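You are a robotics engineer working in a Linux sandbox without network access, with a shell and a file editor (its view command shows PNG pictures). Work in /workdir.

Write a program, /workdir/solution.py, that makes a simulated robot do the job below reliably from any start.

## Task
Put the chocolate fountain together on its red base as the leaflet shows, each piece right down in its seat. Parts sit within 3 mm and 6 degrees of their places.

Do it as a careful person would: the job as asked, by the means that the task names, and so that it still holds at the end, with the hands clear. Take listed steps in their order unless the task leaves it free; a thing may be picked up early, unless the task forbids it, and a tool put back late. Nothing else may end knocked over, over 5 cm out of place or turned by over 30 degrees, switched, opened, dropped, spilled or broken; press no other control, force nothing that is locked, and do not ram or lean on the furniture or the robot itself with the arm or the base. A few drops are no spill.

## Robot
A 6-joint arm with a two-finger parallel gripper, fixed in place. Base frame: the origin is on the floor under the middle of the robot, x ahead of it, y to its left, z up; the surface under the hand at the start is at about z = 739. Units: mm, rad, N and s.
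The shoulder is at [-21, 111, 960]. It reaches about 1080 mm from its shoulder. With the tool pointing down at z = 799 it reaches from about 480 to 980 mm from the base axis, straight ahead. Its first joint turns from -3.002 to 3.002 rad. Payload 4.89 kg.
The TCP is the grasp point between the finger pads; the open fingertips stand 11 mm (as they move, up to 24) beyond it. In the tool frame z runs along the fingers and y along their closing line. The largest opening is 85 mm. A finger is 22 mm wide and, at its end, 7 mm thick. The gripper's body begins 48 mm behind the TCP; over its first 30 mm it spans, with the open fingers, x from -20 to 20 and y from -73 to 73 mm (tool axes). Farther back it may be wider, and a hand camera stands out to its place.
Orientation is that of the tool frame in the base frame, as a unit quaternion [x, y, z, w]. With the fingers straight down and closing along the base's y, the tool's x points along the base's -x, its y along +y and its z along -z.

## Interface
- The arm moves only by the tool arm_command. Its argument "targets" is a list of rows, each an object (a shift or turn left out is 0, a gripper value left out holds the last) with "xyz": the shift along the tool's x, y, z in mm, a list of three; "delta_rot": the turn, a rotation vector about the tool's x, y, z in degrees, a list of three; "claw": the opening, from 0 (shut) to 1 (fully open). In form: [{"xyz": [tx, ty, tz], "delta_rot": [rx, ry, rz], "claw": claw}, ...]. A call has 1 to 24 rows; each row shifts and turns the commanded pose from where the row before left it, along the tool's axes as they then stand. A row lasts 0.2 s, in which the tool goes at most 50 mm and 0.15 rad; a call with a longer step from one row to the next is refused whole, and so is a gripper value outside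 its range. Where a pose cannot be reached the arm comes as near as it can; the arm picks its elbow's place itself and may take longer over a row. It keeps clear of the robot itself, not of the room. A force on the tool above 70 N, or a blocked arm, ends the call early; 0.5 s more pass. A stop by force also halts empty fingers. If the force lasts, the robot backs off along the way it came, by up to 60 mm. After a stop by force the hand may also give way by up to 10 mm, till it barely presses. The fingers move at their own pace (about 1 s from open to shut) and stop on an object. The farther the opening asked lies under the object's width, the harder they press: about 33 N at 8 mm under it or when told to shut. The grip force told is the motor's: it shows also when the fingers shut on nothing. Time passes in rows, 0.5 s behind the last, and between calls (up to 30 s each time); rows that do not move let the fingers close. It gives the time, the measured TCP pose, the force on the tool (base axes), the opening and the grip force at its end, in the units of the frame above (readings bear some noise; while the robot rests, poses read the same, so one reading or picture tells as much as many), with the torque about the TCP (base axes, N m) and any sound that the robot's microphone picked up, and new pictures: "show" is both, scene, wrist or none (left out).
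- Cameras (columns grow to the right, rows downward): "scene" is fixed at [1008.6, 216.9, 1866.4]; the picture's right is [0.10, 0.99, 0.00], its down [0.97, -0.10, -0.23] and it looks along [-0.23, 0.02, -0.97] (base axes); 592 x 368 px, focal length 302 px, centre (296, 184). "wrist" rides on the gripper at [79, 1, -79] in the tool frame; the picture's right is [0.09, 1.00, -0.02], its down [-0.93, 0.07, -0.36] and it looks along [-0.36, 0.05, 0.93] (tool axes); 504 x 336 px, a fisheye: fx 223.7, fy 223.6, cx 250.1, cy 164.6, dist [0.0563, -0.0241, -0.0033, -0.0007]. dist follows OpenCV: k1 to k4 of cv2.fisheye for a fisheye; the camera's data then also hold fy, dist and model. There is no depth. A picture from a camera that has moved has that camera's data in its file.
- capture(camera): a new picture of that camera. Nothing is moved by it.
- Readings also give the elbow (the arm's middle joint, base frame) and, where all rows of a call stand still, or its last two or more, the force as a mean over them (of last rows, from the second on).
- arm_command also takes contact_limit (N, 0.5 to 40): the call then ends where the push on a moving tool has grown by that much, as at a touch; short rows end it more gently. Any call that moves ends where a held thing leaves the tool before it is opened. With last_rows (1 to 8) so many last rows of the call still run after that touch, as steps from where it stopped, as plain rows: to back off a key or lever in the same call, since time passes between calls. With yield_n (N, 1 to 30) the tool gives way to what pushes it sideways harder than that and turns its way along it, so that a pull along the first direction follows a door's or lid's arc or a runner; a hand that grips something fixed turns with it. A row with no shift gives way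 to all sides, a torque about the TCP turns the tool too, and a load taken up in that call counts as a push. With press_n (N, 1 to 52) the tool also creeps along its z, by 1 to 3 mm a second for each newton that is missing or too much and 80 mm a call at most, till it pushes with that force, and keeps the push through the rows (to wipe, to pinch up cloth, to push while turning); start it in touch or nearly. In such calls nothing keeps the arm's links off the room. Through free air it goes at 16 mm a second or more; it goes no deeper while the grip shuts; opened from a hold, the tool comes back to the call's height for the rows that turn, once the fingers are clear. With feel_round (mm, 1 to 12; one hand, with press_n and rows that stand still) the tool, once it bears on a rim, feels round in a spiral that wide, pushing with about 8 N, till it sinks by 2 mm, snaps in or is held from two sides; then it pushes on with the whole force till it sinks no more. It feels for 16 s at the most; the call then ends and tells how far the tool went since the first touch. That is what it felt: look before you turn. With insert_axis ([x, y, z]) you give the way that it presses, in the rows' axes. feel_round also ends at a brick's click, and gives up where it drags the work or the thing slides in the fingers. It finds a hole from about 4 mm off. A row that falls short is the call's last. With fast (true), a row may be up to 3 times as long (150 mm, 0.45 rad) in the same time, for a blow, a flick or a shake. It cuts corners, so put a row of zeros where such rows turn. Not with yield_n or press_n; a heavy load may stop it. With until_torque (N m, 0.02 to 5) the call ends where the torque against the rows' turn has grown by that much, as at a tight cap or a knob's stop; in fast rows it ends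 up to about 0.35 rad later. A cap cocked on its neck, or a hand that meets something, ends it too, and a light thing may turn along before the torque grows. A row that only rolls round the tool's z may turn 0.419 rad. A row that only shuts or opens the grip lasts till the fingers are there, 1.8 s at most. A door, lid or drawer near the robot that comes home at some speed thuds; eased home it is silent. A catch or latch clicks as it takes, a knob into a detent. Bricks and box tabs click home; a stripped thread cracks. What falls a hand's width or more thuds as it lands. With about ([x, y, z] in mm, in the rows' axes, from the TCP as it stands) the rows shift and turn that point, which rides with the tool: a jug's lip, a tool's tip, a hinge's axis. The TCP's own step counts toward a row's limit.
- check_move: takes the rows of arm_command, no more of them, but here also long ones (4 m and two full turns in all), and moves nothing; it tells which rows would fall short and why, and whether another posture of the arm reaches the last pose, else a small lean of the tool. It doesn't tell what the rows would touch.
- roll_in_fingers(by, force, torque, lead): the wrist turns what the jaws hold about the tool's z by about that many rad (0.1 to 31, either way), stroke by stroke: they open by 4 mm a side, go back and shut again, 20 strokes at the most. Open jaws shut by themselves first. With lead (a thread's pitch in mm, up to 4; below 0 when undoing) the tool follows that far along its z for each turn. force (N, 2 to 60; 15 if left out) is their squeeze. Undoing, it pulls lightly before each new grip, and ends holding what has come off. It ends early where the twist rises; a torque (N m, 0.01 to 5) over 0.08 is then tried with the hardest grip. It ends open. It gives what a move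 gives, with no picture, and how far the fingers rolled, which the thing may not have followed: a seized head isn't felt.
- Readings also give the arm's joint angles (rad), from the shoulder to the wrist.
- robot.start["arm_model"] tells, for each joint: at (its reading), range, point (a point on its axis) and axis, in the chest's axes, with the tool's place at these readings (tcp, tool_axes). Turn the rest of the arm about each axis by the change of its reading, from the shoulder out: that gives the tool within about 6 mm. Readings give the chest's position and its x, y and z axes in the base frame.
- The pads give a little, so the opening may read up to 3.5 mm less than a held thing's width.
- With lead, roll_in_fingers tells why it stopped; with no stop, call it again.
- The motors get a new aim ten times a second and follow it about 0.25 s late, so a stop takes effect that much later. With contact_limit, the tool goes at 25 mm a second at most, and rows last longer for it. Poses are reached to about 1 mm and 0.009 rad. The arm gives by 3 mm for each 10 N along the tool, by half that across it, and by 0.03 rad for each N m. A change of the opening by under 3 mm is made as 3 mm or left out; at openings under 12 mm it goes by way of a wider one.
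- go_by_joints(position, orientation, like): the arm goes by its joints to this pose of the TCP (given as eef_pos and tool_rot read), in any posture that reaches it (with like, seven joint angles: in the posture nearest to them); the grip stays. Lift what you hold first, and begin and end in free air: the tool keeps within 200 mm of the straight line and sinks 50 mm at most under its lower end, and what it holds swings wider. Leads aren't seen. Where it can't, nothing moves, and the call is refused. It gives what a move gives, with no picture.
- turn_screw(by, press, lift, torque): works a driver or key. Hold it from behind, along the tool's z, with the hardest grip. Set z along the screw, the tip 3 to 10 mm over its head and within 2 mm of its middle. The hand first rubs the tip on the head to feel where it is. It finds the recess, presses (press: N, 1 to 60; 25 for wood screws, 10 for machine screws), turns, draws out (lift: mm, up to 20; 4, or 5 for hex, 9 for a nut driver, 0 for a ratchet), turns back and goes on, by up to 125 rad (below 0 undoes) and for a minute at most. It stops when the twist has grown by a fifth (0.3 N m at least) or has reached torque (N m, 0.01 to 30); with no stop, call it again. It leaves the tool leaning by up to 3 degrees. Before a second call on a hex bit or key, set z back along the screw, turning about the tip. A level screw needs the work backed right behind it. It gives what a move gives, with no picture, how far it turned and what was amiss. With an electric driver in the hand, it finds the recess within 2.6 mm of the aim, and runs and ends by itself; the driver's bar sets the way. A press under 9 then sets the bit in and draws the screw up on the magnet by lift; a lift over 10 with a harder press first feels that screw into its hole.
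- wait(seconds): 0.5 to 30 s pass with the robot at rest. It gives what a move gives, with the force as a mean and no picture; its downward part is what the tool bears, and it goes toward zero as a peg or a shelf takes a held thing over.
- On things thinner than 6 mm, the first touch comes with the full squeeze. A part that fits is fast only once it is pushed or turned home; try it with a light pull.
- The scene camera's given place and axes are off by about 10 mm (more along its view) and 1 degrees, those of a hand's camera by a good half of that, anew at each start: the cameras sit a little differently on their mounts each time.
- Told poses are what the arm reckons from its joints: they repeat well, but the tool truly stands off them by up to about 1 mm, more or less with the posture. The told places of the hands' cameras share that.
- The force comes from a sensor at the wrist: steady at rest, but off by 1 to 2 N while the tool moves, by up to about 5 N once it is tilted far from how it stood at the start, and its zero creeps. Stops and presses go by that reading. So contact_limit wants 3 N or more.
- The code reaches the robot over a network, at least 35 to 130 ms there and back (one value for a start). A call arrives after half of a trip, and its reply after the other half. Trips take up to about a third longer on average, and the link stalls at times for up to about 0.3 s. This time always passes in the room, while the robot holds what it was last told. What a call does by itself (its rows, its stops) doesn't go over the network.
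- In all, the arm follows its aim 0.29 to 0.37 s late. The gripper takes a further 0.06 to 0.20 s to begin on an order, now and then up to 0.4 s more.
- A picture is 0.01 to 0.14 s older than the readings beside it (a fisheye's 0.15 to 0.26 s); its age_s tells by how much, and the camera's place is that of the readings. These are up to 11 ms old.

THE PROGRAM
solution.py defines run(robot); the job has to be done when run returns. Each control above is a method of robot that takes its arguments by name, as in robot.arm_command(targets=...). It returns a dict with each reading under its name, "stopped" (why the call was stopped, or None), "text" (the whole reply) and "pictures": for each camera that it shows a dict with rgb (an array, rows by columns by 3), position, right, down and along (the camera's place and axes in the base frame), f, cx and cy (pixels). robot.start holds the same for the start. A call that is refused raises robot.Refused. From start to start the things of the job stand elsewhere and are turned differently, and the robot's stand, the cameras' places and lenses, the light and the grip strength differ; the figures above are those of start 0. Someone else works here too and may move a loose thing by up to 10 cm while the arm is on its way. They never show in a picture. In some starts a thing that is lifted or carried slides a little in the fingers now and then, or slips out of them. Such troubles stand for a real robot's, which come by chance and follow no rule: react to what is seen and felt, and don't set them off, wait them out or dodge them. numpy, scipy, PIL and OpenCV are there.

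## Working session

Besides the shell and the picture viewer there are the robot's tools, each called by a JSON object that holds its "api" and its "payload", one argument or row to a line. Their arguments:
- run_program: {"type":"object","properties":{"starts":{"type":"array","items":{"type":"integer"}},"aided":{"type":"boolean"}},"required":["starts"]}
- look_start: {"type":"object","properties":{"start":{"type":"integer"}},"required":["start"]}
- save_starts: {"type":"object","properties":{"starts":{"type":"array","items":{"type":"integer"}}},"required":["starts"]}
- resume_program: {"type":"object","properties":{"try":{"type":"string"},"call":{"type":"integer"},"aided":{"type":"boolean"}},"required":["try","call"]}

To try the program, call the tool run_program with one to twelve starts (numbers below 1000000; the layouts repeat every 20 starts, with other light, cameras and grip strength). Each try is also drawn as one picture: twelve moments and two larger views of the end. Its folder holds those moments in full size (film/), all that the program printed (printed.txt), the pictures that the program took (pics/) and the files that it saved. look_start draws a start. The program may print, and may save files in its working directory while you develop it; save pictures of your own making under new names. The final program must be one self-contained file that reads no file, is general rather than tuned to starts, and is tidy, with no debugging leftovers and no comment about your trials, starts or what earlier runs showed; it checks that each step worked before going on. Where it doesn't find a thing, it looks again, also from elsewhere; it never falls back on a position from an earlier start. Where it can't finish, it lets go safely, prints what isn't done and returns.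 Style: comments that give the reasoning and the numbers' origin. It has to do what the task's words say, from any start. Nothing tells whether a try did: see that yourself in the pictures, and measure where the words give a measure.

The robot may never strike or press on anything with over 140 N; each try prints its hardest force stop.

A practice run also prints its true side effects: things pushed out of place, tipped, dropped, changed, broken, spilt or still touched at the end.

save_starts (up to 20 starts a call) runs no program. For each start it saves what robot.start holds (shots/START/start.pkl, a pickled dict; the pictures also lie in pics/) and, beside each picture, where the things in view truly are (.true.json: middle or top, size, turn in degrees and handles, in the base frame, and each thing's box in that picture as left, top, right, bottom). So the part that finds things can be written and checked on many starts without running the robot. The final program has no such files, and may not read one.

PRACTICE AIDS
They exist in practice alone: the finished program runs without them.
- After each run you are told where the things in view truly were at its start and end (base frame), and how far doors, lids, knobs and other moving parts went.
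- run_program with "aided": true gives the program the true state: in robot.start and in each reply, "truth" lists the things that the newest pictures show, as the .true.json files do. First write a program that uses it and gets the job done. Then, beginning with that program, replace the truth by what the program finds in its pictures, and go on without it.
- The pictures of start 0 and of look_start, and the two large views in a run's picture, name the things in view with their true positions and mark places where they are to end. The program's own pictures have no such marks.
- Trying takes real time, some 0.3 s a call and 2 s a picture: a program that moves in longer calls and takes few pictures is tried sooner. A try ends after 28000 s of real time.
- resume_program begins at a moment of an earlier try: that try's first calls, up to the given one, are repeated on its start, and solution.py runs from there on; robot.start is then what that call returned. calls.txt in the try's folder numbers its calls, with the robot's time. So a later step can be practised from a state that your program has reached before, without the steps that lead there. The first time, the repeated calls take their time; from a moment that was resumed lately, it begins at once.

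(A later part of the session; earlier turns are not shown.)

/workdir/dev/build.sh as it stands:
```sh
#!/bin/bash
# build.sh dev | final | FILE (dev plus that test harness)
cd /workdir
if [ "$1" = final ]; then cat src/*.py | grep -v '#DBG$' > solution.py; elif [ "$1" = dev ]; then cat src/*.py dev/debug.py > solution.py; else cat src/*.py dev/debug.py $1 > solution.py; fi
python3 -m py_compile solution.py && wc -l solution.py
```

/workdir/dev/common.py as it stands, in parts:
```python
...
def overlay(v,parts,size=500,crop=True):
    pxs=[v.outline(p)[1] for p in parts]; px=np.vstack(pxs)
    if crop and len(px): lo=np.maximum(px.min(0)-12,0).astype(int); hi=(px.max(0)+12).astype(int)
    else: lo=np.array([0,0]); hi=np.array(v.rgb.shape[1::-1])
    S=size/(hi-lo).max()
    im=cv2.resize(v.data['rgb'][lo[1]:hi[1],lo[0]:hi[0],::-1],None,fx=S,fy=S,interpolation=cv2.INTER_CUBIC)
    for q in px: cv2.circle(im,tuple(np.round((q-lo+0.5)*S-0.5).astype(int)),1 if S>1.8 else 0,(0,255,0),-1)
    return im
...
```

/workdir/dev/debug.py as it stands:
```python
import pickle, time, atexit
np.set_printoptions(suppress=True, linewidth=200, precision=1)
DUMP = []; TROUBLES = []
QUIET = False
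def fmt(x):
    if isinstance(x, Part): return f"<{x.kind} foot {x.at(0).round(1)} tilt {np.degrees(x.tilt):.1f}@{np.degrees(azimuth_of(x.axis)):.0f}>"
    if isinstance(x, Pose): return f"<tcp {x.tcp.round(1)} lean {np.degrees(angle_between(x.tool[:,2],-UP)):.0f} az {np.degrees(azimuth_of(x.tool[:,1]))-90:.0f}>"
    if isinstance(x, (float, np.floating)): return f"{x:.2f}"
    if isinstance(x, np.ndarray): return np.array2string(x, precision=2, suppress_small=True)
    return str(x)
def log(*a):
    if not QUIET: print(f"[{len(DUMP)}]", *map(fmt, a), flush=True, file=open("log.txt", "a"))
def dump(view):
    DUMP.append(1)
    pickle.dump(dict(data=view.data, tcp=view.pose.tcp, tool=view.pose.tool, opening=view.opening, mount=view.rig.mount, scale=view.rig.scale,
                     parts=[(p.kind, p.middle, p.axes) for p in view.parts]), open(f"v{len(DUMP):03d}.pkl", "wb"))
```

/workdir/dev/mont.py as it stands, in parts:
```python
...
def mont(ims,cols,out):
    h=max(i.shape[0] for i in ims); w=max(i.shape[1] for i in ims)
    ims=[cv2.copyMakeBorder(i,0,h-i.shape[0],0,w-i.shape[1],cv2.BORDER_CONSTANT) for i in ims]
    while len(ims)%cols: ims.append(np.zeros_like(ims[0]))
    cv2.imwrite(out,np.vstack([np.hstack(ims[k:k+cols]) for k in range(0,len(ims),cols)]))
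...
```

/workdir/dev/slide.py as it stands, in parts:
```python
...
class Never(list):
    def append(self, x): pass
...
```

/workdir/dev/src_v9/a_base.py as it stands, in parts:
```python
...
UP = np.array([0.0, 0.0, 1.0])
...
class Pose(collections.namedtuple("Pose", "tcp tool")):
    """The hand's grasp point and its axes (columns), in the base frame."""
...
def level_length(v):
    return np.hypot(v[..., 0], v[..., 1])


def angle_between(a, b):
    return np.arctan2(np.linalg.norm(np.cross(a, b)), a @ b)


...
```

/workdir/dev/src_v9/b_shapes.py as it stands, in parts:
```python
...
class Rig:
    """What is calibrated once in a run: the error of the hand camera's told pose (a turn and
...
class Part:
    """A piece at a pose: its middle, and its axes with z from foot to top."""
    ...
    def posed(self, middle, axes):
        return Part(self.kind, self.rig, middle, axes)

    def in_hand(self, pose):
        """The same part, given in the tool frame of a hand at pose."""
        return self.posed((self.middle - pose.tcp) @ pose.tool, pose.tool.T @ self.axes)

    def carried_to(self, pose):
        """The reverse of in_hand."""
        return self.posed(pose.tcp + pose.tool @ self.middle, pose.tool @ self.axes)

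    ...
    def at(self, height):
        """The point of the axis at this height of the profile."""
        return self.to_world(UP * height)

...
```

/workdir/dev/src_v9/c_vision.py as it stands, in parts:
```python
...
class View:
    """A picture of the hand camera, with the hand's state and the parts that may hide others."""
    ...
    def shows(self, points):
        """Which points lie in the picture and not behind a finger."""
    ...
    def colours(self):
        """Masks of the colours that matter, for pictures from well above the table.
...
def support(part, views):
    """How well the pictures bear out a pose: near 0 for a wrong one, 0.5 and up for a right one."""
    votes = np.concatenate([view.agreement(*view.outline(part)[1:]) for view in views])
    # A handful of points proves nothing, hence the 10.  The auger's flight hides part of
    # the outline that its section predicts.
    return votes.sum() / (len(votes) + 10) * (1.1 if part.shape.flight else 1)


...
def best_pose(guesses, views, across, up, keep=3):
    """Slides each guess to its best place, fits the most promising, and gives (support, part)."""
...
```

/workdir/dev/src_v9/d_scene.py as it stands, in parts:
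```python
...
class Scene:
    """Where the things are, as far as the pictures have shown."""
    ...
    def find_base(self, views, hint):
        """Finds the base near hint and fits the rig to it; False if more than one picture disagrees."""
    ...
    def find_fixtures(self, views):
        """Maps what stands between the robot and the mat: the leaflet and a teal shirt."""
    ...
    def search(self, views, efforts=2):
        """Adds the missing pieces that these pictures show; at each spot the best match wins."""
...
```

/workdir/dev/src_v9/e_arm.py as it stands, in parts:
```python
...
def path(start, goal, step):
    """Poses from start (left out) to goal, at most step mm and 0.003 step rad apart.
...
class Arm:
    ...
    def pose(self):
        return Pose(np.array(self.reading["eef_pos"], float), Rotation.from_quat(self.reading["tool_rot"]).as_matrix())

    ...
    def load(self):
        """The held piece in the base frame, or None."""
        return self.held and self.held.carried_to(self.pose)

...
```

```bash
cd /workdir && cat dev/mont.py | head -20; cat runs/034_start42032/pics/060_wrist.json; python3 - <<'EOF'
import cv2,numpy as np,json
d='runs/034_start42032/pics/'
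ims=[]
for n in (51,55,60,63,66,69,72,75):
    im=cv2.imread(f'{d}{n:03d}_wrist.png'); j=json.load(open(f'{d}{n:03d}_wrist.json')); print(n,j.get('position'),j.get('along'))
    im=cv2.resize(im[20:300,90:420],None,fx=1.3,fy=1.3,interpolation=cv2.INTER_CUBIC); cv2.putText(im,str(n),(5,20),0,0.7,(0,255,255),2); ims.append(im)
cv2.imwrite('dev/a.png',np.vstack([np.hstack(ims[:4]),np.hstack(ims[4:])]))
EOF
```

```text
import sys,pickle,cv2,numpy as np
def mont(ims,cols,out):
    h=max(i.shape[0] for i in ims); w=max(i.shape[1] for i in ims)
    ims=[cv2.copyMakeBorder(i,0,h-i.shape[0],0,w-i.shape[1],cv2.BORDER_CONSTANT) for i in ims]
    while len(ims)%cols: ims.append(np.zeros_like(ims[0]))
    cv2.imwrite(out,np.vstack([np.hstack(ims[k:k+cols]) for k in range(0,len(ims),cols)]))
if __name__=='__main__':
    d=sys.argv[1]; sc=float(sys.argv[2]); cols=int(sys.argv[3]); ims=[]
    for n in sys.argv[4:]:
        im=pickle.load(open(f'{d}/cap_{n}.pkl','rb'))['rgb'][:,:,::-1]
        im=cv2.resize(im,None,fx=sc,fy=sc,interpolation=cv2.INTER_CUBIC); cv2.putText(im,n,(5,20),0,0.7,(0,0,255),2); ims.append(im)
    mont(ims,cols,'dev/a.png')cat: runs/034_start42032/pics/060_wrist.json: No such file or directory
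[ WARN:0@0.009] global loadsave.cpp:275 findDecoder imread_('runs/034_start42032/pics/051_wrist.png'): can't open/read file: check file path/integrity
Traceback (most recent call last):
  File "<stdin>", line 5, in <module>
FileNotFoundError: [Errno 2] No such file or directory: 'runs/034_start42032/pics/051_wrist.json'
```

View /workdir/dev/a.png

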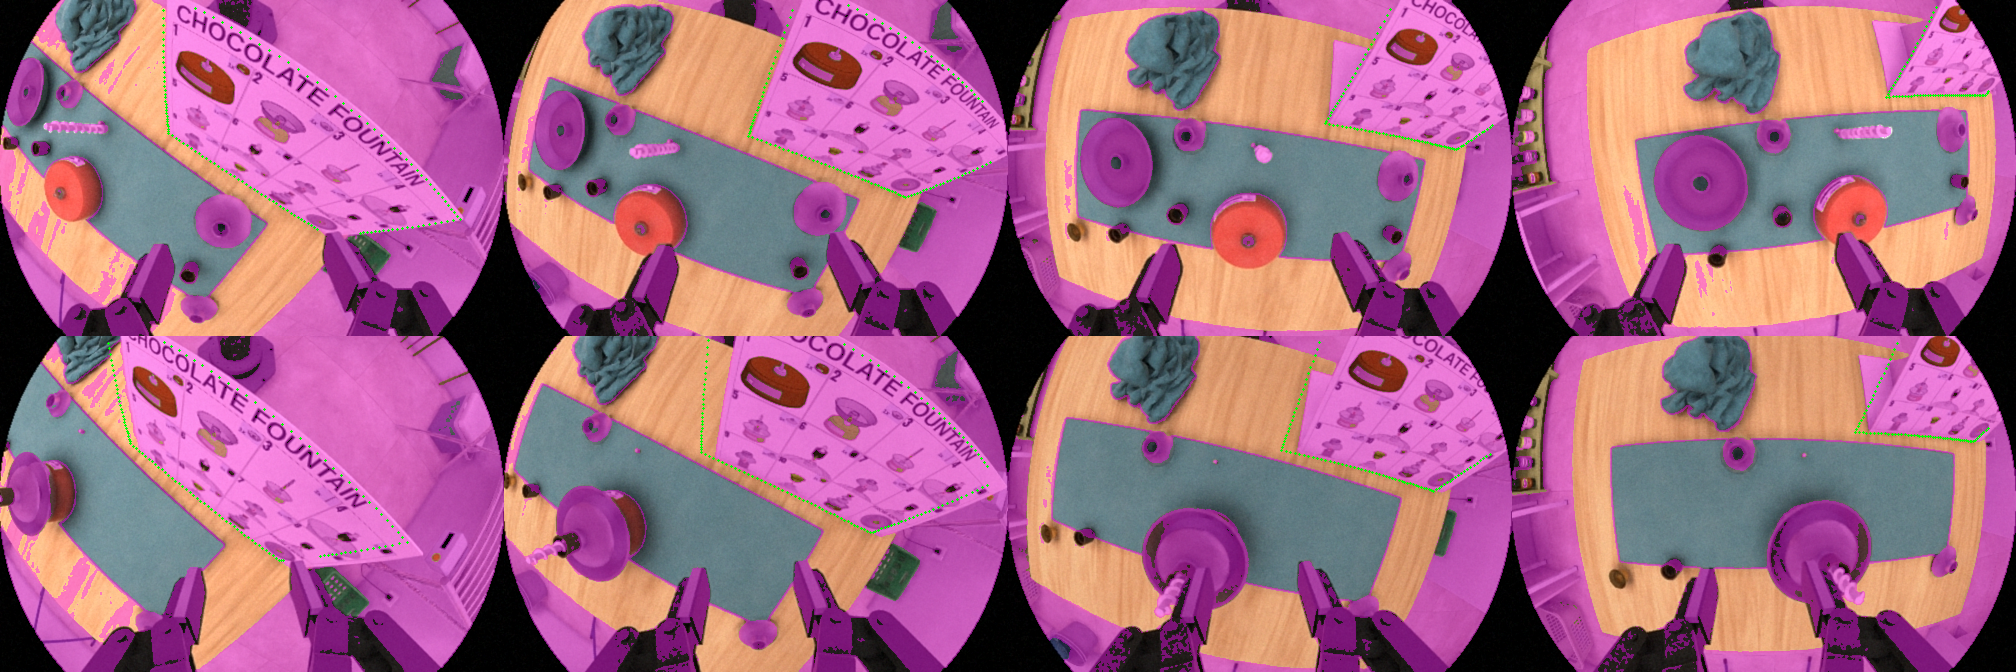

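```bash
cd /workdir && ls runs/034_start42032/pics/*.png | xargs -n1 basename | tr '\n' ' '; ls runs/034_start45084/pics/*.png | xargs -n1 basename | tr '\n' ' '; dev/build.sh dev
```

```text
000_scene.png 000_wrist.png 002_scene.png 005_wrist.png 009_wrist.png 012_wrist.png 016_wrist.png 019_wrist.png 023_wrist.png 026_wrist.png 030_wrist.png 033_wrist.png 037_wrist.png 041_wrist.png 045_wrist.png 050_wrist.png 054_wrist.png 057_wrist.png 061_wrist.png 066_wrist.png 073_wrist.png 077_wrist.png 080_wrist.png 084_wrist.png 087_wrist.png 091_wrist.png 097_wrist.png 100_wrist.png 104_wrist.png 107_wrist.png 110_wrist.png 116_wrist.png 120_wrist.png 123_wrist.png 126_wrist.png 130_wrist.png 135_wrist.png 139_wrist.png 142_wrist.png 145_wrist.png 149_wrist.png 154_wrist.png 158_wrist.png 161_wrist.png 164_wrist.png 167_wrist.png 173_wrist.png 176_wrist.png 180_wrist.png 183_wrist.png 186_wrist.png 192_wrist.png 195_wrist.png 198_wrist.png 201_wrist.png 205_wrist.png 210_wrist.png 213_wrist.png 217_wrist.png 220_wrist.png 223_wrist.png 229_wrist.png 232_wrist.png 235_wrist.png 238_wrist.png 241_wrist.png 247_wrist.png 250_wrist.png 253_wrist.png 256_wrist.png 259_wrist.png 000_scene.png 000_wrist.png 002_scene.png 005_wrist.png 009_wrist.png 012_wrist.png 016_wrist.png 019_wrist.png 023_wrist.png 026_wrist.png 030_wrist.png 033_wrist.png 037_wrist.png 041_wrist.png 044_wrist.png 048_wrist.png 051_wrist.png 055_wrist.png 059_wrist.png 062_wrist.png 066_wrist.png 069_wrist.png 073_wrist.png 076_wrist.png 080_wrist.png 083_wrist.png 087_wrist.png 090_wrist.png 093_wrist.png 097_wrist.png 101_wrist.png 105_wrist.png 108_wrist.png 111_wrist.png 116_wrist.png 121_wrist.png 124_wrist.png 127_wrist.png 131_wrist.png 134_wrist.png 137_wrist.png 141_wrist.png 145_wrist.png 149_wrist.png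 152_wrist.png 155_wrist.png 160_wrist.png 164_wrist.png 170_wrist.png 173_wrist.png 177_wrist.png 182_wrist.png 188_wrist.png 192_wrist.png 195_wrist.png 198_wrist.png 201_wrist.png 205_wrist.png 208_wrist.png 211_wrist.png 214_wrist.png 217_wrist.png 221_wrist.png 224_wrist.png 227_wrist.png 230_wrist.png 233_wrist.png 236_wrist.png 240_wrist.png 245_wrist.png 251_wrist.png 254_wrist.png 257_wrist.png 260_wrist.png 263_wrist.png 267_wrist.png 270_wrist.png 273_wrist.png 276_wrist.png 279_wrist.png 282_wrist.png 286_wrist.png 289_wrist.png 292_wrist.png 295_wrist.png 298_wrist.png 302_wrist.png 305_wrist.png 308_wrist.png 311_wrist.png 314_wrist.png 317_wrist.png 321_wrist.png 324_wrist.png 327_wrist.png 330_wrist.png 333_wrist.png 336_wrist.png 339_wrist.png 342_wrist.png 346_wrist.png 349_wrist.png 352_wrist.png 357_wrist.png 362_wrist.png 365_wrist.png 368_wrist.png 371_wrist.png 374_wrist.png 378_wrist.png 381_wrist.png 384_wrist.png 387_wrist.png 390_wrist.png 393_wrist.png 396_wrist.png 399_wrist.png 402_wrist.png 406_wrist.png 409_wrist.png 412_wrist.png 416_wrist.png 419_wrist.png 422_wrist.png 425_wrist.png 428_wrist.png 431_wrist.png 434_wrist.png 437_wrist.png 441_wrist.png 444_wrist.png 447_wrist.png 450_wrist.png 453_wrist.png 456_wrist.png 459_wrist.png 462_wrist.png 467_wrist.png 472_wrist.png 475_wrist.png 478_wrist.png 481_wrist.png 484_wrist.png 488_wrist.png 491_wrist.png 494_wrist.png 497_wrist.png 500_wrist.png 503_wrist.png 506_wrist.png 509_wrist.png 512_wrist.png 515_wrist.png 518_wrist.png 522_wrist.png 525_wrist.png 528_wrist.png 531_wrist.png 534_wrist.png 537_wrist.png 540_wrist.png 543_wrist.png 546_wrist.png 549_wrist.png 552_wrist.png 555_wrist.png 558_wrist.png 562_wrist.png 565_wrist.png 568_wrist.png 571_wrist.png 575_wrist.png 581_wrist.png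 584_wrist.png 587_wrist.png 590_wrist.png 593_wrist.png 596_wrist.png 599_wrist.png 602_wrist.png 605_wrist.png 608_wrist.png 612_wrist.png 615_wrist.png 618_wrist.png 621_wrist.png 624_wrist.png 627_wrist.png 632_wrist.png 635_wrist.png 639_wrist.png 642_wrist.png 645_wrist.png 648_wrist.png 651_wrist.png 654_wrist.png 657_wrist.png 660_wrist.png 663_wrist.png 666_wrist.png 669_wrist.png 672_wrist.png 675_wrist.png 678_wrist.png 682_wrist.png 686_wrist.png 691_wrist.png 694_wrist.png 697_wrist.png 700_wrist.png 703_wrist.png 706_wrist.png 709_wrist.png 712_wrist.png 715_wrist.png 718_wrist.png 721_wrist.png 725_wrist.png 728_wrist.png 731_wrist.png 734_wrist.png 737_wrist.png 740_wrist.png 743_wrist.png 746_wrist.png 749_wrist.png 752_wrist.png 755_wrist.png 759_wrist.png 765_wrist.png 768_wrist.png 771_wrist.png 774_wrist.png 777_wrist.png 780_wrist.png 783_wrist.png 786_wrist.png 789_wrist.png 792_wrist.png 795_wrist.png 798_wrist.png 801_wrist.png 804_wrist.png 807_wrist.png 811_wrist.png 816_wrist.png 819_wrist.png 822_wrist.png 825_wrist.png 828_wrist.png 831_wrist.png 834_wrist.png 837_wrist.png 841_wrist.png 844_wrist.png 847_wrist.png 850_wrist.png 853_wrist.png 856_wrist.png 859_wrist.png 862_wrist.png 865_wrist.png 869_wrist.png 1642 solution.py
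```

{"api": "run_program", "payload": {
  "starts": [42032,45084]
}}

```text
start 42032: the program ran to its end; ended at 747 s after 493 calls; force stops 0; side effects: none; picture: runs/035_start42032/film.png
truly, at the start (base frame, mm): fountain motor base middle [636.0, 428.0, 803.0], turned 56.0 degrees; fountain basin middle [631.0, 37.0, 780.0], turned -142.0 degrees; fountain auger middle [509.0, 334.0, 847.0], turned -86.0 degrees; column piece middle [688.0, 258.0, 782.0], turned -73.0 degrees; large fountain tier middle [502.0, 576.0, 779.0], turned -163.0 degrees; column piece middle [633.0, 819.0, 782.0], turned 132.0 degrees; medium fountain tier middle [655.0, 655.0, 779.0], turned -11.0 degrees; column piece middle [749.0, 127.0, 782.0], turned 31.0 degrees; small fountain tier middle [616.0, 210.0, 779.0], turned -151.0 degrees; fountain crown middle [853.0, 50.0, 764.0], turned 21.0 degrees; teal t-shirt middle [394.0, 72.0, 781.0], its own corners (two of the hem, then the upper outer ends) [[365.0, 75.0, 781.0], [398.0, 38.0, 749.0], [402.0, 137.0, 749.0], [470.0, -23.0, 749.0]], the middle of its top edge [447.0, 63.0, 749.0], 18% lying open
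truly, at the end (base frame, mm): fountain motor base middle [636.0, 428.0, 803.0], turned 56.0 degrees; fountain basin middle [637.0, 428.0, 839.0], turned -82.0 degrees; large fountain tier middle [636.0, 428.0, 883.0], turned 143.0 degrees; medium fountain tier middle [636.0, 427.0, 937.0], turned 35.0 degrees; column piece middle [636.0, 427.0, 968.0], turned 11.0 degrees; small fountain tier middle [636.0, 427.0, 991.0], turned 178.0 degrees; fountain crown middle [636.0, 428.0, 1016.0], turned 67.0 degrees; teal parts board middle [603.0, 374.0, 761.0], turned 103.0 degrees; chocolate fountain leaflet middle [251.0, 635.0, 881.0], turned 102.0 degrees; teal t-shirt middle [394.0, 72.0, 781.0], its own corners (two of the hem, then the upper outer ends) [[365.0, 75.0, 781.0], [398.0, 38.0, 749.0], [402.0, 137.0, 749.0], [470.0, -23.0, 749.0]], the middle of its top edge [447.0, 63.0, 749.0], 18% lying open
Trouble: the large tier does not lie as it was seen before.
The fountain is put together; each piece was felt and seen to sit in its seat.

start 45084: the program ran to its end; ended at 790 s after 514 calls; force stops 0; side effects: none; picture: runs/035_start45084/film.png
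truly, at the start (base frame, mm): fountain motor base middle [670.0, -126.0, 792.0], turned 148.0 degrees; fountain basin middle [541.0, -418.0, 771.0], turned 125.0 degrees; fountain auger middle [531.0, -103.0, 834.0], turned 135.0 degrees; column piece middle [667.0, -279.0, 772.0], turned -99.0 degrees; large fountain tier middle [629.0, 105.0, 770.0], turned -19.0 degrees; column piece middle [869.0, 282.0, 759.0], turned 162.0 degrees; medium fountain tier middle [843.0, 48.0, 766.0], turned 153.0 degrees; column piece middle [746.0, -360.0, 761.0], turned 171.0 degrees; small fountain tier middle [522.0, -254.0, 770.0], turned 35.0 degrees; fountain crown middle [697.0, -579.0, 756.0], turned -61.0 degrees; chocolate fountain leaflet middle [453.0, 242.0, 873.0], turned 76.0 degrees; teal parts board middle [635.0, -144.0, 753.0], turned 76.0 degrees
truly, at the end (base frame, mm): fountain motor base middle [670.0, -126.0, 792.0], turned 148.0 degrees; fountain basin middle [670.0, -126.0, 827.0], turned 151.0 degrees; large fountain tier middle [670.0, -126.0, 867.0], turned 64.0 degrees; column piece middle [670.0, -126.0, 947.0], turned 25.0 degrees; medium fountain tier middle [670.0, -126.0, 918.0], turned 169.0 degrees; small fountain tier middle [670.0, -126.0, 969.0], turned -82.0 degrees; fountain crown middle [670.0, -126.0, 993.0], turned -14.0 degrees; teal parts board middle [635.0, -144.0, 753.0], turned 76.0 degrees; chocolate fountain leaflet middle [453.0, 242.0, 873.0], turned 76.0 degrees; teal t-shirt middle [324.0, -285.0, 774.0], its own corners (two of the hem, then the upper outer ends) [[301.0, -269.0, 774.0], [312.0, -318.0, 742.0], [363.0, -232.0, 742.0], [347.0, -406.0, 742.0]], the middle of its top edge [367.0, -318.0, 742.0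], 18% lying open
Trouble: the column piece does not lie as it was seen before.
The fountain is put together; each piece was felt and seen to sit in its seat.
```

```bash
cd /workdir; cat runs/034_start42032/pics/073_wrist.json; echo; python3 - <<'EOF'
import cv2,numpy as np,json
d='runs/034_start42032/pics/'
ims=[]
for n in (61,66,73,77,80,84):
    im=cv2.imread(f'{d}{n:03d}_wrist.png'); j=json.load(open(f'{d}{n:03d}_wrist.json')); print(n,j.get('position'),j.get('along'))
    cv2.putText(im,str(n),(5,20),0,0.7,(0,255,255),2); ims.append(im)
cv2.imwrite('dev/a.png',np.vstack([np.hstack(ims[:3]),np.hstack(ims[3:])]))
EOF
sed -n '/pick <basin/,/SEATED/p' runs/035_start42032/log.txt | cut -c1-220
```

```text
{"position": [550.6, 366.4, 988.7], "right": [-0.5459, 0.8376, -0.0204], "down": [0.4769, 0.3306, 0.8145], "along": [0.689, 0.4348, -0.5799], "f": 212.8, "cx": 261.9, "cy": 177.1, "fy": 212.7, "dist": [0.0902, -0.0285, -0.0052, -0.0002], "model": "fisheye", "age_s": 0.252}
61 [547.9, 105.4, 830.3] [0.5994, -0.5496, -0.5819]
66 [547.9, 105.1, 900.0] [0.6001, -0.5491, -0.5816]
73 [550.6, 366.4, 988.7] [0.689, 0.4348, -0.5799]
77 [551.0, 366.4, 934.4] [0.684, 0.4332, -0.5869]
80 [550.8, 365.8, 915.4] [0.6867, 0.4389, -0.5794]
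84 [550.2, 366.0, 902.3] [0.6879, 0.4388, -0.5783]
[12] pick <basin foot [630.9  36.7 759.4] tilt 0.8@104> <tcp [626.3  39.4 793.3] lean 25 az -26> gap 31.55
[13]   seen <basin foot [630.6  37.4 760.2] tilt 0.4@125> 0.60
[14]   seen <basin foot [630.5  37.7 760.5] tilt 0.2@116> 0.63
[15]   seen <basin foot [630.4  37.7 760.6] tilt 0.1@93> 0.77
[16]   held 0.75 d [ 0.4  -0.13  0.12] rot [-0.03  0.02  0.02] <basin foot [629.9  37.9 760.4] tilt 0.1@70> w 40.90 F [-1.2, 0.13, 0.49]
[17]   held 0.69 d [0.14 0.07 0.11] rot [-0.03  0.08  0.01] <basin foot [630.2  38.2 829.5] tilt 0.1@32> w 40.90 F [-0.5, -0.32, -2.35]
[18]   held 0.70 d [-0.16 -0.1   0.03] rot [-0.01  0.1   0.01] <basin foot [636.5 428.3 920.7] tilt 0.2@-43> w 40.90 F [-0.35, -0.07, -1.71]
[18]   fountain base 0.58 [0.18 0.56 0.  ] 0.56
[18]  stage 31.00 nudge [0. 0. 0.] 25 arrived True off [-0.31 -0.13 31.14] push 0.10
[19]   held 0.76 d [ 0.08  0.03 -0.24] rot [-0.  0.  0.] <basin foot [636.  427.8 850.9] tilt 0.2@-35> w 40.90 F [-0.44, -0.07, -1.77]
[19]  stage 14.00 nudge [0. 0. 0.] 25 arrived True off [-0.17 -0.   13.53] push -0.20
[20]   held 0.76 d [-0.02  0.05  0.1 ] rot [-0.    0.04  0.  ] <basin foot [636.3 428.2 833.1] tilt 0.2@-25> w 40.90 F [-0.48, 0.17, -1.94]
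[20]   stopped: row 15: the force on the tool changed b <tcp [632.1 424.8 853.5] lean 26 az 34> short [ 0.34  0.38 -5.65] F [0.0, 0.6, 0.8]
[20]  stage -5 nudge [0. 0. 0.] 6 arrived False off [-0.24 -0.34  0.67] push 2.40
[21]   held 0.76 d [ 0.01 -0.1   0.02] rot [-0.05  0.21  0.02] <basin foot [636.3 427.7 820.1] tilt 0.0@19> w 40.90 F [-0.2, 0.45, 0.5]
[23]   released <basin foot [636.3 427.7 820.1] tilt 0.0@19> -> 0.70 <basin foot [636.5 427.8 820.1] tilt 0.1@-165>
[23] SEATED? basin [ 0.03 -0.31  0.61] [-0.01 -0.32  0.61] 0.12 t 134.10
```

View /workdir/dev/a.png

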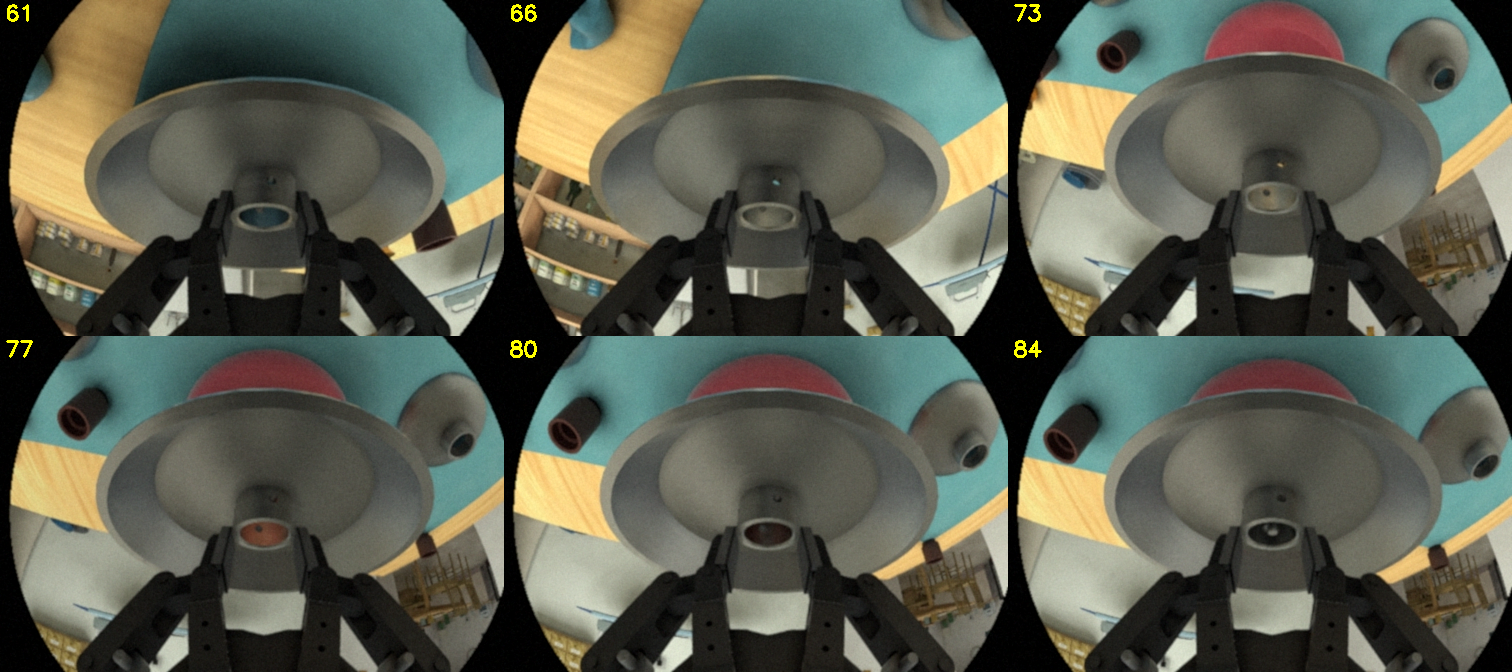

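```bash
cd /workdir && cat > dev/pics.py <<'EOF'
exec(open('dev/common.py').read())
QUIET=True
def rig_of(d):
    D=pickle.load(open(d+'/scene.pkl','rb')); r=Rig(); r.mount,r.scale=D['mount'],D['scale']; return r,[Part(k,r,m,a) for k,m,a in D['parts']]
def cam_axes(j):
    u,_,v=np.linalg.svd(np.column_stack([j[k] for k in ('right','down','along')])); return u@v
def loadpic(d,n,ref,rig,opening,parts=()):
    j=json.load(open(f'{d}/pics/{n:03d}_wrist.json')); j={k:np.array(v) if isinstance(v,list) else v for k,v in j.items()}
    j['rgb']=cv2.imread(f'{d}/pics/{n:03d}_wrist.png')[:,:,::-1].copy()
    r=pickle.load(open(ref+'/v001.pkl','rb')); R=r['tool'].T@cam_axes(r['data']); p=(np.array(r['data']['position'])-r['tcp'])@r['tool']
    tool=cam_axes(j)@R.T
    return View(j,Pose(j['position']-tool@p,tool),opening,rig,parts)
EOF
cat > /tmp/a1.py <<'EOF'
exec(open('dev/pics.py').read())
d,ref='runs/034_start42032','runs/035_start42032'
rig,P=rig_of(ref); base=P[0]; print(fmt(base))
basin=[p for p in P if p.kind=='basin'][0]
v=loadpic(d,61,ref,rig,40.9); s,b=best_pose([basin],[v],3,3); held=b.in_hand(v.pose); ims=[]
for n,op in ((61,41),(66,41),(73,41),(77,41),(80,41),(84,41),(87,60),(91,60),(97,60),(100,60),(104,60)):
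    v=loadpic(d,n,ref,rig,op)
    g=held.carried_to(v.pose) if n<=84 else b
    s,b=best_pose([g.posed(g.middle+UP*z,g.axes) for z in (0,-4,-8,-12,4,8)],[v],5,5,keep=6); held=b.in_hand(v.pose); v.parts=[b]
    moved=base.posed(base.middle+(7,3,0),base.axes)
    print(n,fmt(v.pose),fmt(s),fmt(b),held.at(0),'base old/new',fmt(support(base,[v])),fmt(support(moved,[v])))
    if n>=73 and n<=97: ims.append(overlay(v,[b,base],500,crop=False))
mont(ims,4,'dev/a.png')
EOF
python3 /tmp/a1.py
```

```text
<base foot [636.1 428.1 759.8] tilt 0.4@-9>
61 <tcp [626.6  41.  794.2] lean 25 az -41> 0.75 <basin foot [630.2  38.1 760.6] tilt 0.1@-58> [10.23  0.18 32.33] base old/new 0.00 0.00
66 <tcp [626.6  40.7 863.9] lean 25 az -41> 0.72 <basin foot [630.3  38.  830. ] tilt 0.8@-139> [10.42  0.36 32.57] base old/new 0.00 0.00
73 <tcp [633.3 425.7 952.8] lean 26 az 34> 0.61 <basin foot [636.9 427.9 906.4] tilt 0.3@157> [16.15  0.15 43.71] base old/new 0.49 0.20
77 <tcp [633.4 425.6 897.6] lean 25 az 34> 0.67 <basin foot [636.7 427.7 851.2] tilt 0.4@60> [16.1   0.18 43.74] base old/new 0.63 0.16
80 <tcp [633.4 425.3 879.6] lean 26 az 34> 0.68 <basin foot [636.8 427.9 833.2] tilt 0.2@-103> [16.13  0.18 43.69] base old/new 0.56 0.16
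84 <tcp [632.8 425.5 866.6] lean 26 az 34> 0.68 <basin foot [636.2 428.  820.3] tilt 0.1@16> [16.26  0.19 43.63] base old/new 0.54 0.07
87 <tcp [632.9 425.5 866.7] lean 26 az 34> 0.40 <basin foot [638.  428.1 826.6] tilt 1.3@170> [12.14 -0.54 38.62] base old/new 0.04 0.30
91 <tcp [617.4 415.3 907. ] lean 26 az 34> 0.50 <basin foot [637.2 428.2 828.3] tilt 6.0@-158> [12.66 -0.02 81.26] base old/new 0.07 0.48
97 <tcp [ 271.9  700.8 1089.1] lean 14 az 69> 0.60 <basin foot [638.8 428.1 828.5] tilt 7.6@-164> [  55.98 -441.15  281.49] base old/new 0.45 0.62
100 <tcp [ 442.3  630.6 1088.6] lean 14 az 55> 0.59 <basin foot [639.  428.1 827.7] tilt 8.0@-163> [ -13.55 -276.74  266.47] base old/new 0.28 0.40
104 <tcp [ 580.5  505.  1088.4] lean 14 az 41> 0.70 <basin foot [638.8 428.6 827.9] tilt 8.1@-160> [-56.31 -97.13 253.87] base old/new 0.07 0.41
```

View /workdir/dev/a.png

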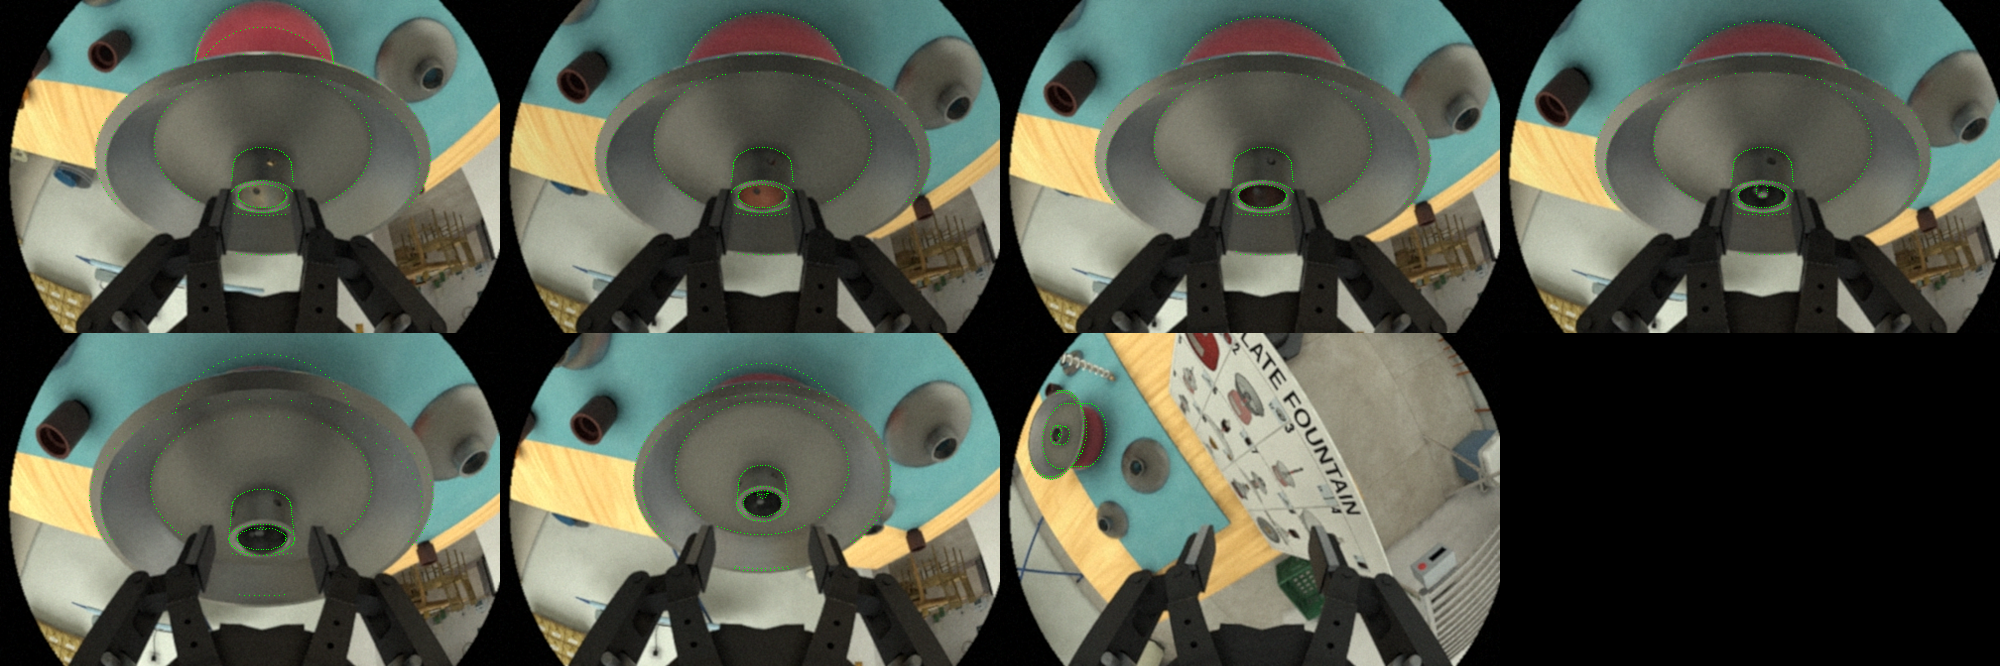

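```bash
cd /workdir && grep -n -E "rig|<auger|TROUBLE|pick <col|put down" runs/035_start45084/log.txt | grep -v cand | head -30 | cut -c1-200; cat > /tmp/a2.py <<'EOF'
exec(open('dev/pics.py').read())
d,ref='runs/034_start45084','runs/035_start45084'
rig,P=rig_of(ref); aug=[p for p in P if p.kind=='auger'][0]; print(fmt(aug))
N=sorted(int(os.path.basename(f)[:3]) for f in glob.glob(d+'/pics/*_wrist.png'))
for i,n in enumerate(N):
    v=loadpic(d,n,ref,rig,56)
    if v.pose.tcp[2]<1000 or abs(np.degrees(angle_between(v.pose.tool[:,2],-UP))-14)>3 and level_length(v.pose.tcp-P[0].middle)>160:
        s,b=best_pose([aug],[v],4,4) if v.shows(aug.middle) else (0,aug)
        print(i,n,fmt(v.pose),fmt(s),b.at(0))
EOF
python3 /tmp/a2.py
```

```text
25:[11] rig [-14.66  -5.08   1.69   2.21  -0.1    4.81] 0.9959
32:[11]   <auger foot [ 531.7 -104.1  751.6] tilt 0.1@79> 0.68
53:[24] pick <auger foot [ 531.7 -104.1  751.6] tilt 0.1@79> <tcp [ 524.  -106.3  875.6] lean 42 az 18> gap 32.98
54:[25]   seen <auger foot [ 531.7 -103.9  751.4] tilt 0.1@92> 0.64
55:[26]   seen <auger foot [ 531.6 -103.7  751.6] tilt 0.1@111> 0.67
56:[27]   seen <auger foot [ 531.6 -103.7  751.5] tilt 0.1@112> 0.63
57:[28]   held 0.67 d [-0.11 -0.53  0.08] rot [ 0.39 -0.05 -0.35] <auger foot [ 531.5 -103.7  751.5] tilt 0.5@104> w 18.40 F [0.82, 0.53, 0.96]
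58:[29]   held 0.69 d [-0.24 -0.21  0.14] rot [-0.06 -0.07  0.05] <auger foot [ 531.4 -103.6  821.7] tilt 0.4@106> w 18.40 F [0.32, 0.72, -0.39]
59:[30]   held 0.68 d [ 0.23 -0.04 -0.11] rot [ 0.05  0.11 -0.04] <auger foot [ 671.  -126.5  918.2] tilt 0.2@120> w 18.40 F [0.71, 1.25, -1.04]
62:[31]   held 0.66 d [ 0.17  0.3  -0.23] rot [-0.1   0.07  0.09] <auger foot [ 670.5 -125.5  855.6] tilt 0.4@-46> w 18.40 F [0.81, 0.58, -0.03]
64:[32]   held 0.60 d [ 0.19  0.07 -0.08] rot [-0.05  0.11  0.05] <auger foot [ 670.8 -126.1  839.1] tilt 0.0@-60> w 18.40 F [1.11, 0.92, 0.49]
67:[33]   held 0.58 d [ 0.05  0.06 -0.05] rot [-0.03  0.02  0.02] <auger foot [ 670.6 -126.2  817.5] tilt 0.1@-67> w 18.40 F [0.68, 0.65, 0.19]
68:[35]   released <auger foot [ 670.6 -126.2  817.5] tilt 0.1@-67> -> 0.61 <auger foot [ 671.  -126.3  817.2] tilt 0.2@147>
70:[36] pick <column piece foot [879.2 306.7 756.7] tilt 84.4@-112> <tcp [865.5 272.4 768.4] lean 42 az -112> gap 16.82
72:[37] TROUBLE the column piece does not lie as it was seen before
81:[46] pick <column piece foot [ 667.1 -279.7  751.6] tilt 3.2@-60> <tcp [ 663.  -287.7  789.3] lean 43 az 50> gap 37.02
124:[74] pick <column piece foot [ 745.6 -361.2  741.3] tilt 4.0@-34> <tcp [ 739.8 -363.   779.5] lean 39 az 2> gap 39.96
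166:[102] pick <column piece foot [863.5 262.  757.4] tilt 90.2@73> <tcp [870.9 285.4 769.3] lean 0 az 73> gap 57.14
172:[107] put down <tcp [774.7 172.6 781.7] lean 1 az 0> <column piece foot [750.3 172.7 770.2] tilt 90.0@0>
176:[111] pick <column piece foot [751.1 171.8 771.3] tilt 90.5@-0> <tcp [785.1 171.6 781.6] lean 29 az -0> gap 42.67
<auger foot [ 531.7 -104.1  751.6] tilt 0.1@79>
0 0 <tcp [ 561.4   96.5 1039.5] lean 0 az -0> 0.68 [ 531.34 -102.4   755.34]
28 101 <tcp [ 536.6 -419.6  855.5] lean 25 az 19> 0 [ 531.65 -104.09  751.56]
29 105 <tcp [ 535.7 -420.   811.9] lean 25 az 19> 0 [ 531.65 -104.09  751.56]
30 108 <tcp [ 536.1 -419.9  786.6] lean 25 az 19> 0 [ 531.65 -104.09  751.56]
31 111 <tcp [ 536.1 -419.9  786.7] lean 25 az 19> 0 [ 531.65 -104.09  751.56]
32 116 <tcp [ 536.  -420.   857.1] lean 25 az 19> 0 [ 531.65 -104.09  751.56]
33 121 <tcp [ 668.3 -131.2  941.7] lean 25 az 59> 0.59 [ 532.22 -104.66  753.37]
34 124 <tcp [ 668.3 -131.8  874. ] lean 25 az 59> 0 [ 531.65 -104.09  751.56]
35 127 <tcp [ 668.1 -132.1  856.2] lean 25 az 59> 0 [ 531.65 -104.09  751.56]
36 131 <tcp [ 667.8 -132.   842.9] lean 25 az 59> 0 [ 531.65 -104.09  751.56]
37 134 <tcp [ 667.8 -132.   842.9] lean 25 az 59> 0 [ 531.65 -104.09  751.56]
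38 137 <tcp [ 657.8 -147.6  883.7] lean 25 az 59> 0.63 [ 531.32 -103.85  752.11]
40 145 <tcp [870.9 287.8 842. ] lean 4 az 70> 0 [ 531.65 -104.09  751.56]
41 149 <tcp [871.9 286.1 795.8] lean 1 az 73> 0 [ 531.65 -104.09  751.56]
42 152 <tcp [870.5 285.9 771.6] lean 1 az 73> 0 [ 531.65 -104.09  751.56]
43 155 <tcp [870.8 286.4 771.5] lean 1 az 73> 0 [ 531.65 -104.09  751.56]
44 160 <tcp [870.5 286.2 841.8] lean 1 az 73> 0 [ 531.65 -104.09  751.56]
45 164 <tcp [774.  172.1 852.6] lean 0 az -0> 0 [ 531.65 -104.09  751.56]
46 170 <tcp [774.5 172.1 782.7] lean 0 az -0> 0 [ 531.65 -104.09  751.56]
47 173 <tcp [774.5 172.4 827.5] lean 0 az -0> 0 [ 531.65 -104.09  751.56]
49 182 <tcp [ 315.9 -145.5  926.2] lean 11 az -9> 0 [ 531.65 -104.09  751.56]
67 245 <tcp [263.2  40.1 906.3] lean 48 az -101> 0 [ 531.65 -104.09  751.56]
101 357 <tcp [ 320.9 -139.6  948.4] lean 13 az -17> 0 [ 531.65 -104.09  751.56]
135 467 <tcp [341.4   2.7 910.8] lean 14 az -23> 0.61 [ 531.14 -103.27  754.35]
169 575 <tcp [356.2 161.8 961.4] lean 10 az -104> 0 [ 531.65 -104.09  751.56]
203 686 <tcp [ 293.2 -140.1  924.2] lean 7 az -9> 0 [ 531.65 -104.09  751.56]
226 759 <tcp [ 310.7 -143.1  937.6] lean 12 az 2> 0.66 [ 526.51 -105.02  757.37]
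260 869 <tcp [ 309.9 -139.1  937.6] lean 13 az -19> 0 [ 531.65 -104.09  751.56]
```

```bash
cd /workdir && cat > /tmp/a3.py <<'EOF'
exec(open('dev/pics.py').read())
def log(*a): print(*map(fmt,a))
d,ref='runs/034_start45084','runs/035_start45084'
N=sorted(int(os.path.basename(f)[:3]) for f in glob.glob(d+'/pics/*_wrist.png'))
sc=Scene(); V=[loadpic(d,n,ref,sc.rig,85) for n in N[1:12]]
for v in V: print(fmt(v.pose))
print(sc.find_base(V,np.array([670,-126,750.]))); sc.find_fixtures(V[:5]); print(sc.rig.mount,sc.rig.scale,sc.leaflet.mean(0))
sc.search(V)
for p in sc.parts: print(fmt(p))
ims=[]
for v in V[:5]+V[8:9]:
    im=v.data['rgb'][:,:,::-1].copy(); m=im.copy(); m[v.colours['grey']]=(255,0,255); m[v.colours['white']]=(0,255,0); ims+= [im,m]
mont([ims[i] for i in (2,4,6,3,5,7)],3,'dev/a.png')
EOF
python3 /tmp/a3.py; grep "cand <auger" runs/035_start45084/log.txt | head
```

```text
<tcp [ 700.4  203.8 1088.1] lean 14 az 16>
<tcp [ 730.1   28.9 1088.8] lean 14 az 3>
<tcp [ 712.9 -149.4 1090. ] lean 14 az -12>
<tcp [ 656.  -317.7 1089. ] lean 14 az -26>
<tcp [ 561.1 -466.9 1088.9] lean 14 az -40>
<tcp [ 592.6 -190.2 1013. ] lean 35 az 59>
<tcp [ 623.5 -107.6 1012.9] lean 0 az 89>
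<tcp [ 630.7 -192.  1013.2] lean 0 az -11>
<tcp [ 625.1  -58.7 1011.8] lean 35 az -61>
<tcp [ 619.9 -131.7 1012.4] lean 0 az -111>
<tcp [ 654.6 -404.8 1088.5] lean 14 az -32>
True
[-0.01 -0.01  0.    2.25  2.06  4.87] 0.9962839669527178 [547.25 -64.36 870.7 ]
cand <basin foot [ 541.1 -418.7  752.8] tilt 0.7@79> 0.62 0
cand <basin foot [427.5  75.1 746. ] tilt 6.4@-8> 0.11 0
cand <basin foot [ 570.7 -792.2  745.1] tilt 6.5@137> 0.15 0
cand <basin foot [ 667.6 -127.3  797.4] tilt 0.6@170> 0.32 0
cand <auger foot [1171.2  235.8  754.6] tilt 2.4@-176> 0.16 0
cand <auger foot [1131.2  266.9  754.7] tilt 2.7@-129> 0.14 0
cand <auger foot [ 616.6 -402.7  741.4] tilt 0.5@176> 0.11 0
cand <column piece foot [ 696.7 -572.6  781.5] tilt 167.7@-73> 0.54 0
cand <column piece foot [ 744.8 -360.7  742.7] tilt 4.5@-18> 0.83 0
cand <column piece foot [862.7 263.  759. ] tilt 93.5@70> 0.80 0
cand <column piece foot [ 668.  -279.8  751.5] tilt 2.1@-142> 0.84 0
cand <column piece foot [233.3 533.6 757.3] tilt 11.4@130> 0.36 0
cand <large tier foot [833.4  41.6 751.8] tilt 15.7@26> 0.33 0
cand <large tier foot [464.9  78.  761.2] tilt 12.4@-149> 0.17 0
cand <large tier foot [ 732.5 -790.   766.4] tilt 10.5@-147> 0.10 0
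cand <medium tier foot [839.7  48.1 747.3] tilt 9.3@1> 0.61 0
cand <medium tier foot [ 727.4 -794.9  777.9] tilt 131.1@4> 0.23 0
cand <medium tier foot [477.4  60.7 789.1] tilt 129.7@-180> 0.30 0
cand <small tier foot [839.7  39.4 749.6] tilt 14.3@52> 0.49 0
cand <small tier foot [ 597.6 -414.9  788.3] tilt 121.9@-42> 0.17 0
cand <small tier foot [ 716.  -791.7  772.5] tilt 118.2@-4> 0.32 0
cand <crown foot [ 695.2 -578.8  742.1] tilt 6.2@-74> 0.72 0
cand <crown foot [869.3 287.9 773.6] tilt 175.2@-34> 0.54 0
cand <crown foot [ 745.  -359.7  787.3] tilt 173.0@-65> 0.53 0
cand <auger foot [ 200.2 -125.4  752.4] tilt 53.4@-9> 0.61 1
cand <auger foot [ 211.3 -127.5  759.8] tilt 54.0@-9> 0.58 1
cand <auger foot [ 225.4 -129.6  770. ] tilt 53.2@-9> 0.63 1
cand <auger foot [ 348.  -149.9  869.2] tilt 126.5@-167> 0.48 1
cand <auger foot [ 205.8 -158.   755.9] tilt 54.0@7> 0.57 1
cand <auger foot [ 262.5 -135.5  788.1] tilt 48.8@-8> 0.41 1
cand <auger foot [586.6 335.6 745.4] tilt 87.4@-105> 0.35 1
cand <large tier foot [464.9  78.  761.2] tilt 12.4@-149> 0.17 1
cand <large tier foot [ 732.5 -790.   766.4] tilt 10.5@-147> 0.10 1
cand <large tier foot [496.6 213.2 763.7] tilt 9.2@141> 0.13 1
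cand <large tier foot [1144.7  181.4  766.3] tilt 3.7@-87> 0.17 1
cand <large tier foot [870.1 459.2 753.8] tilt 12.4@-147> 0.13 1
cand <large tier foot [  87.1 -544.2  766.8] tilt 11.9@44> 0.19 1
cand <large tier foot [1022.6 -359.6  757.1] tilt 4.3@-19> 0.17 1
cand <small tier foot [ 716.  -791.7  772.5] tilt 118.2@-4> 0.32 1
cand <small tier foot [477.2  28.9 780.8] tilt 116.6@72> 0.28 1
cand <small tier foot [  95.6 -567.2  776.2] tilt 110.3@-21> 0.21 1
cand <small tier foot [532.  211.3 788.5] tilt 119.8@179> 0.28 1
cand <small tier foot [570.6 344.  790.1] tilt 117.8@180> 0.32 1
cand <small tier foot [1161.5  249.2  769.7] tilt 118.2@90> 0.16 1
cand <small tier foot [506.9 119.3 777.4] tilt 116.0@170> 0.22 1
<base foot [ 670.3 -127.   753.1] tilt 0.1@14>
<column piece foot [ 668.  -279.8  751.5] tilt 2.1@-142>
<column piece foot [ 744.8 -360.7  742.7] tilt 4.5@-18>
<column piece foot [862.7 263.  759. ] tilt 93.5@70>
<crown foot [ 695.2 -578.8  742.1] tilt 6.2@-74>
<auger foot [ 225.4 -129.6  770. ] tilt 53.2@-9>
<basin foot [ 541.1 -418.7  752.8] tilt 0.7@79>
<medium tier foot [839.7  48.1 747.3] tilt 9.3@1>
[11] cand <auger foot [ 531.7 -104.2  752.2] tilt 0.1@30> 0.69 0
[11] cand <auger foot [ 549.2 -246.4  747.6] tilt 0.3@137> 0.10 0
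[11] cand <auger foot [1067.5  519.9  742.1] tilt 6.3@105> 0.13 0
```

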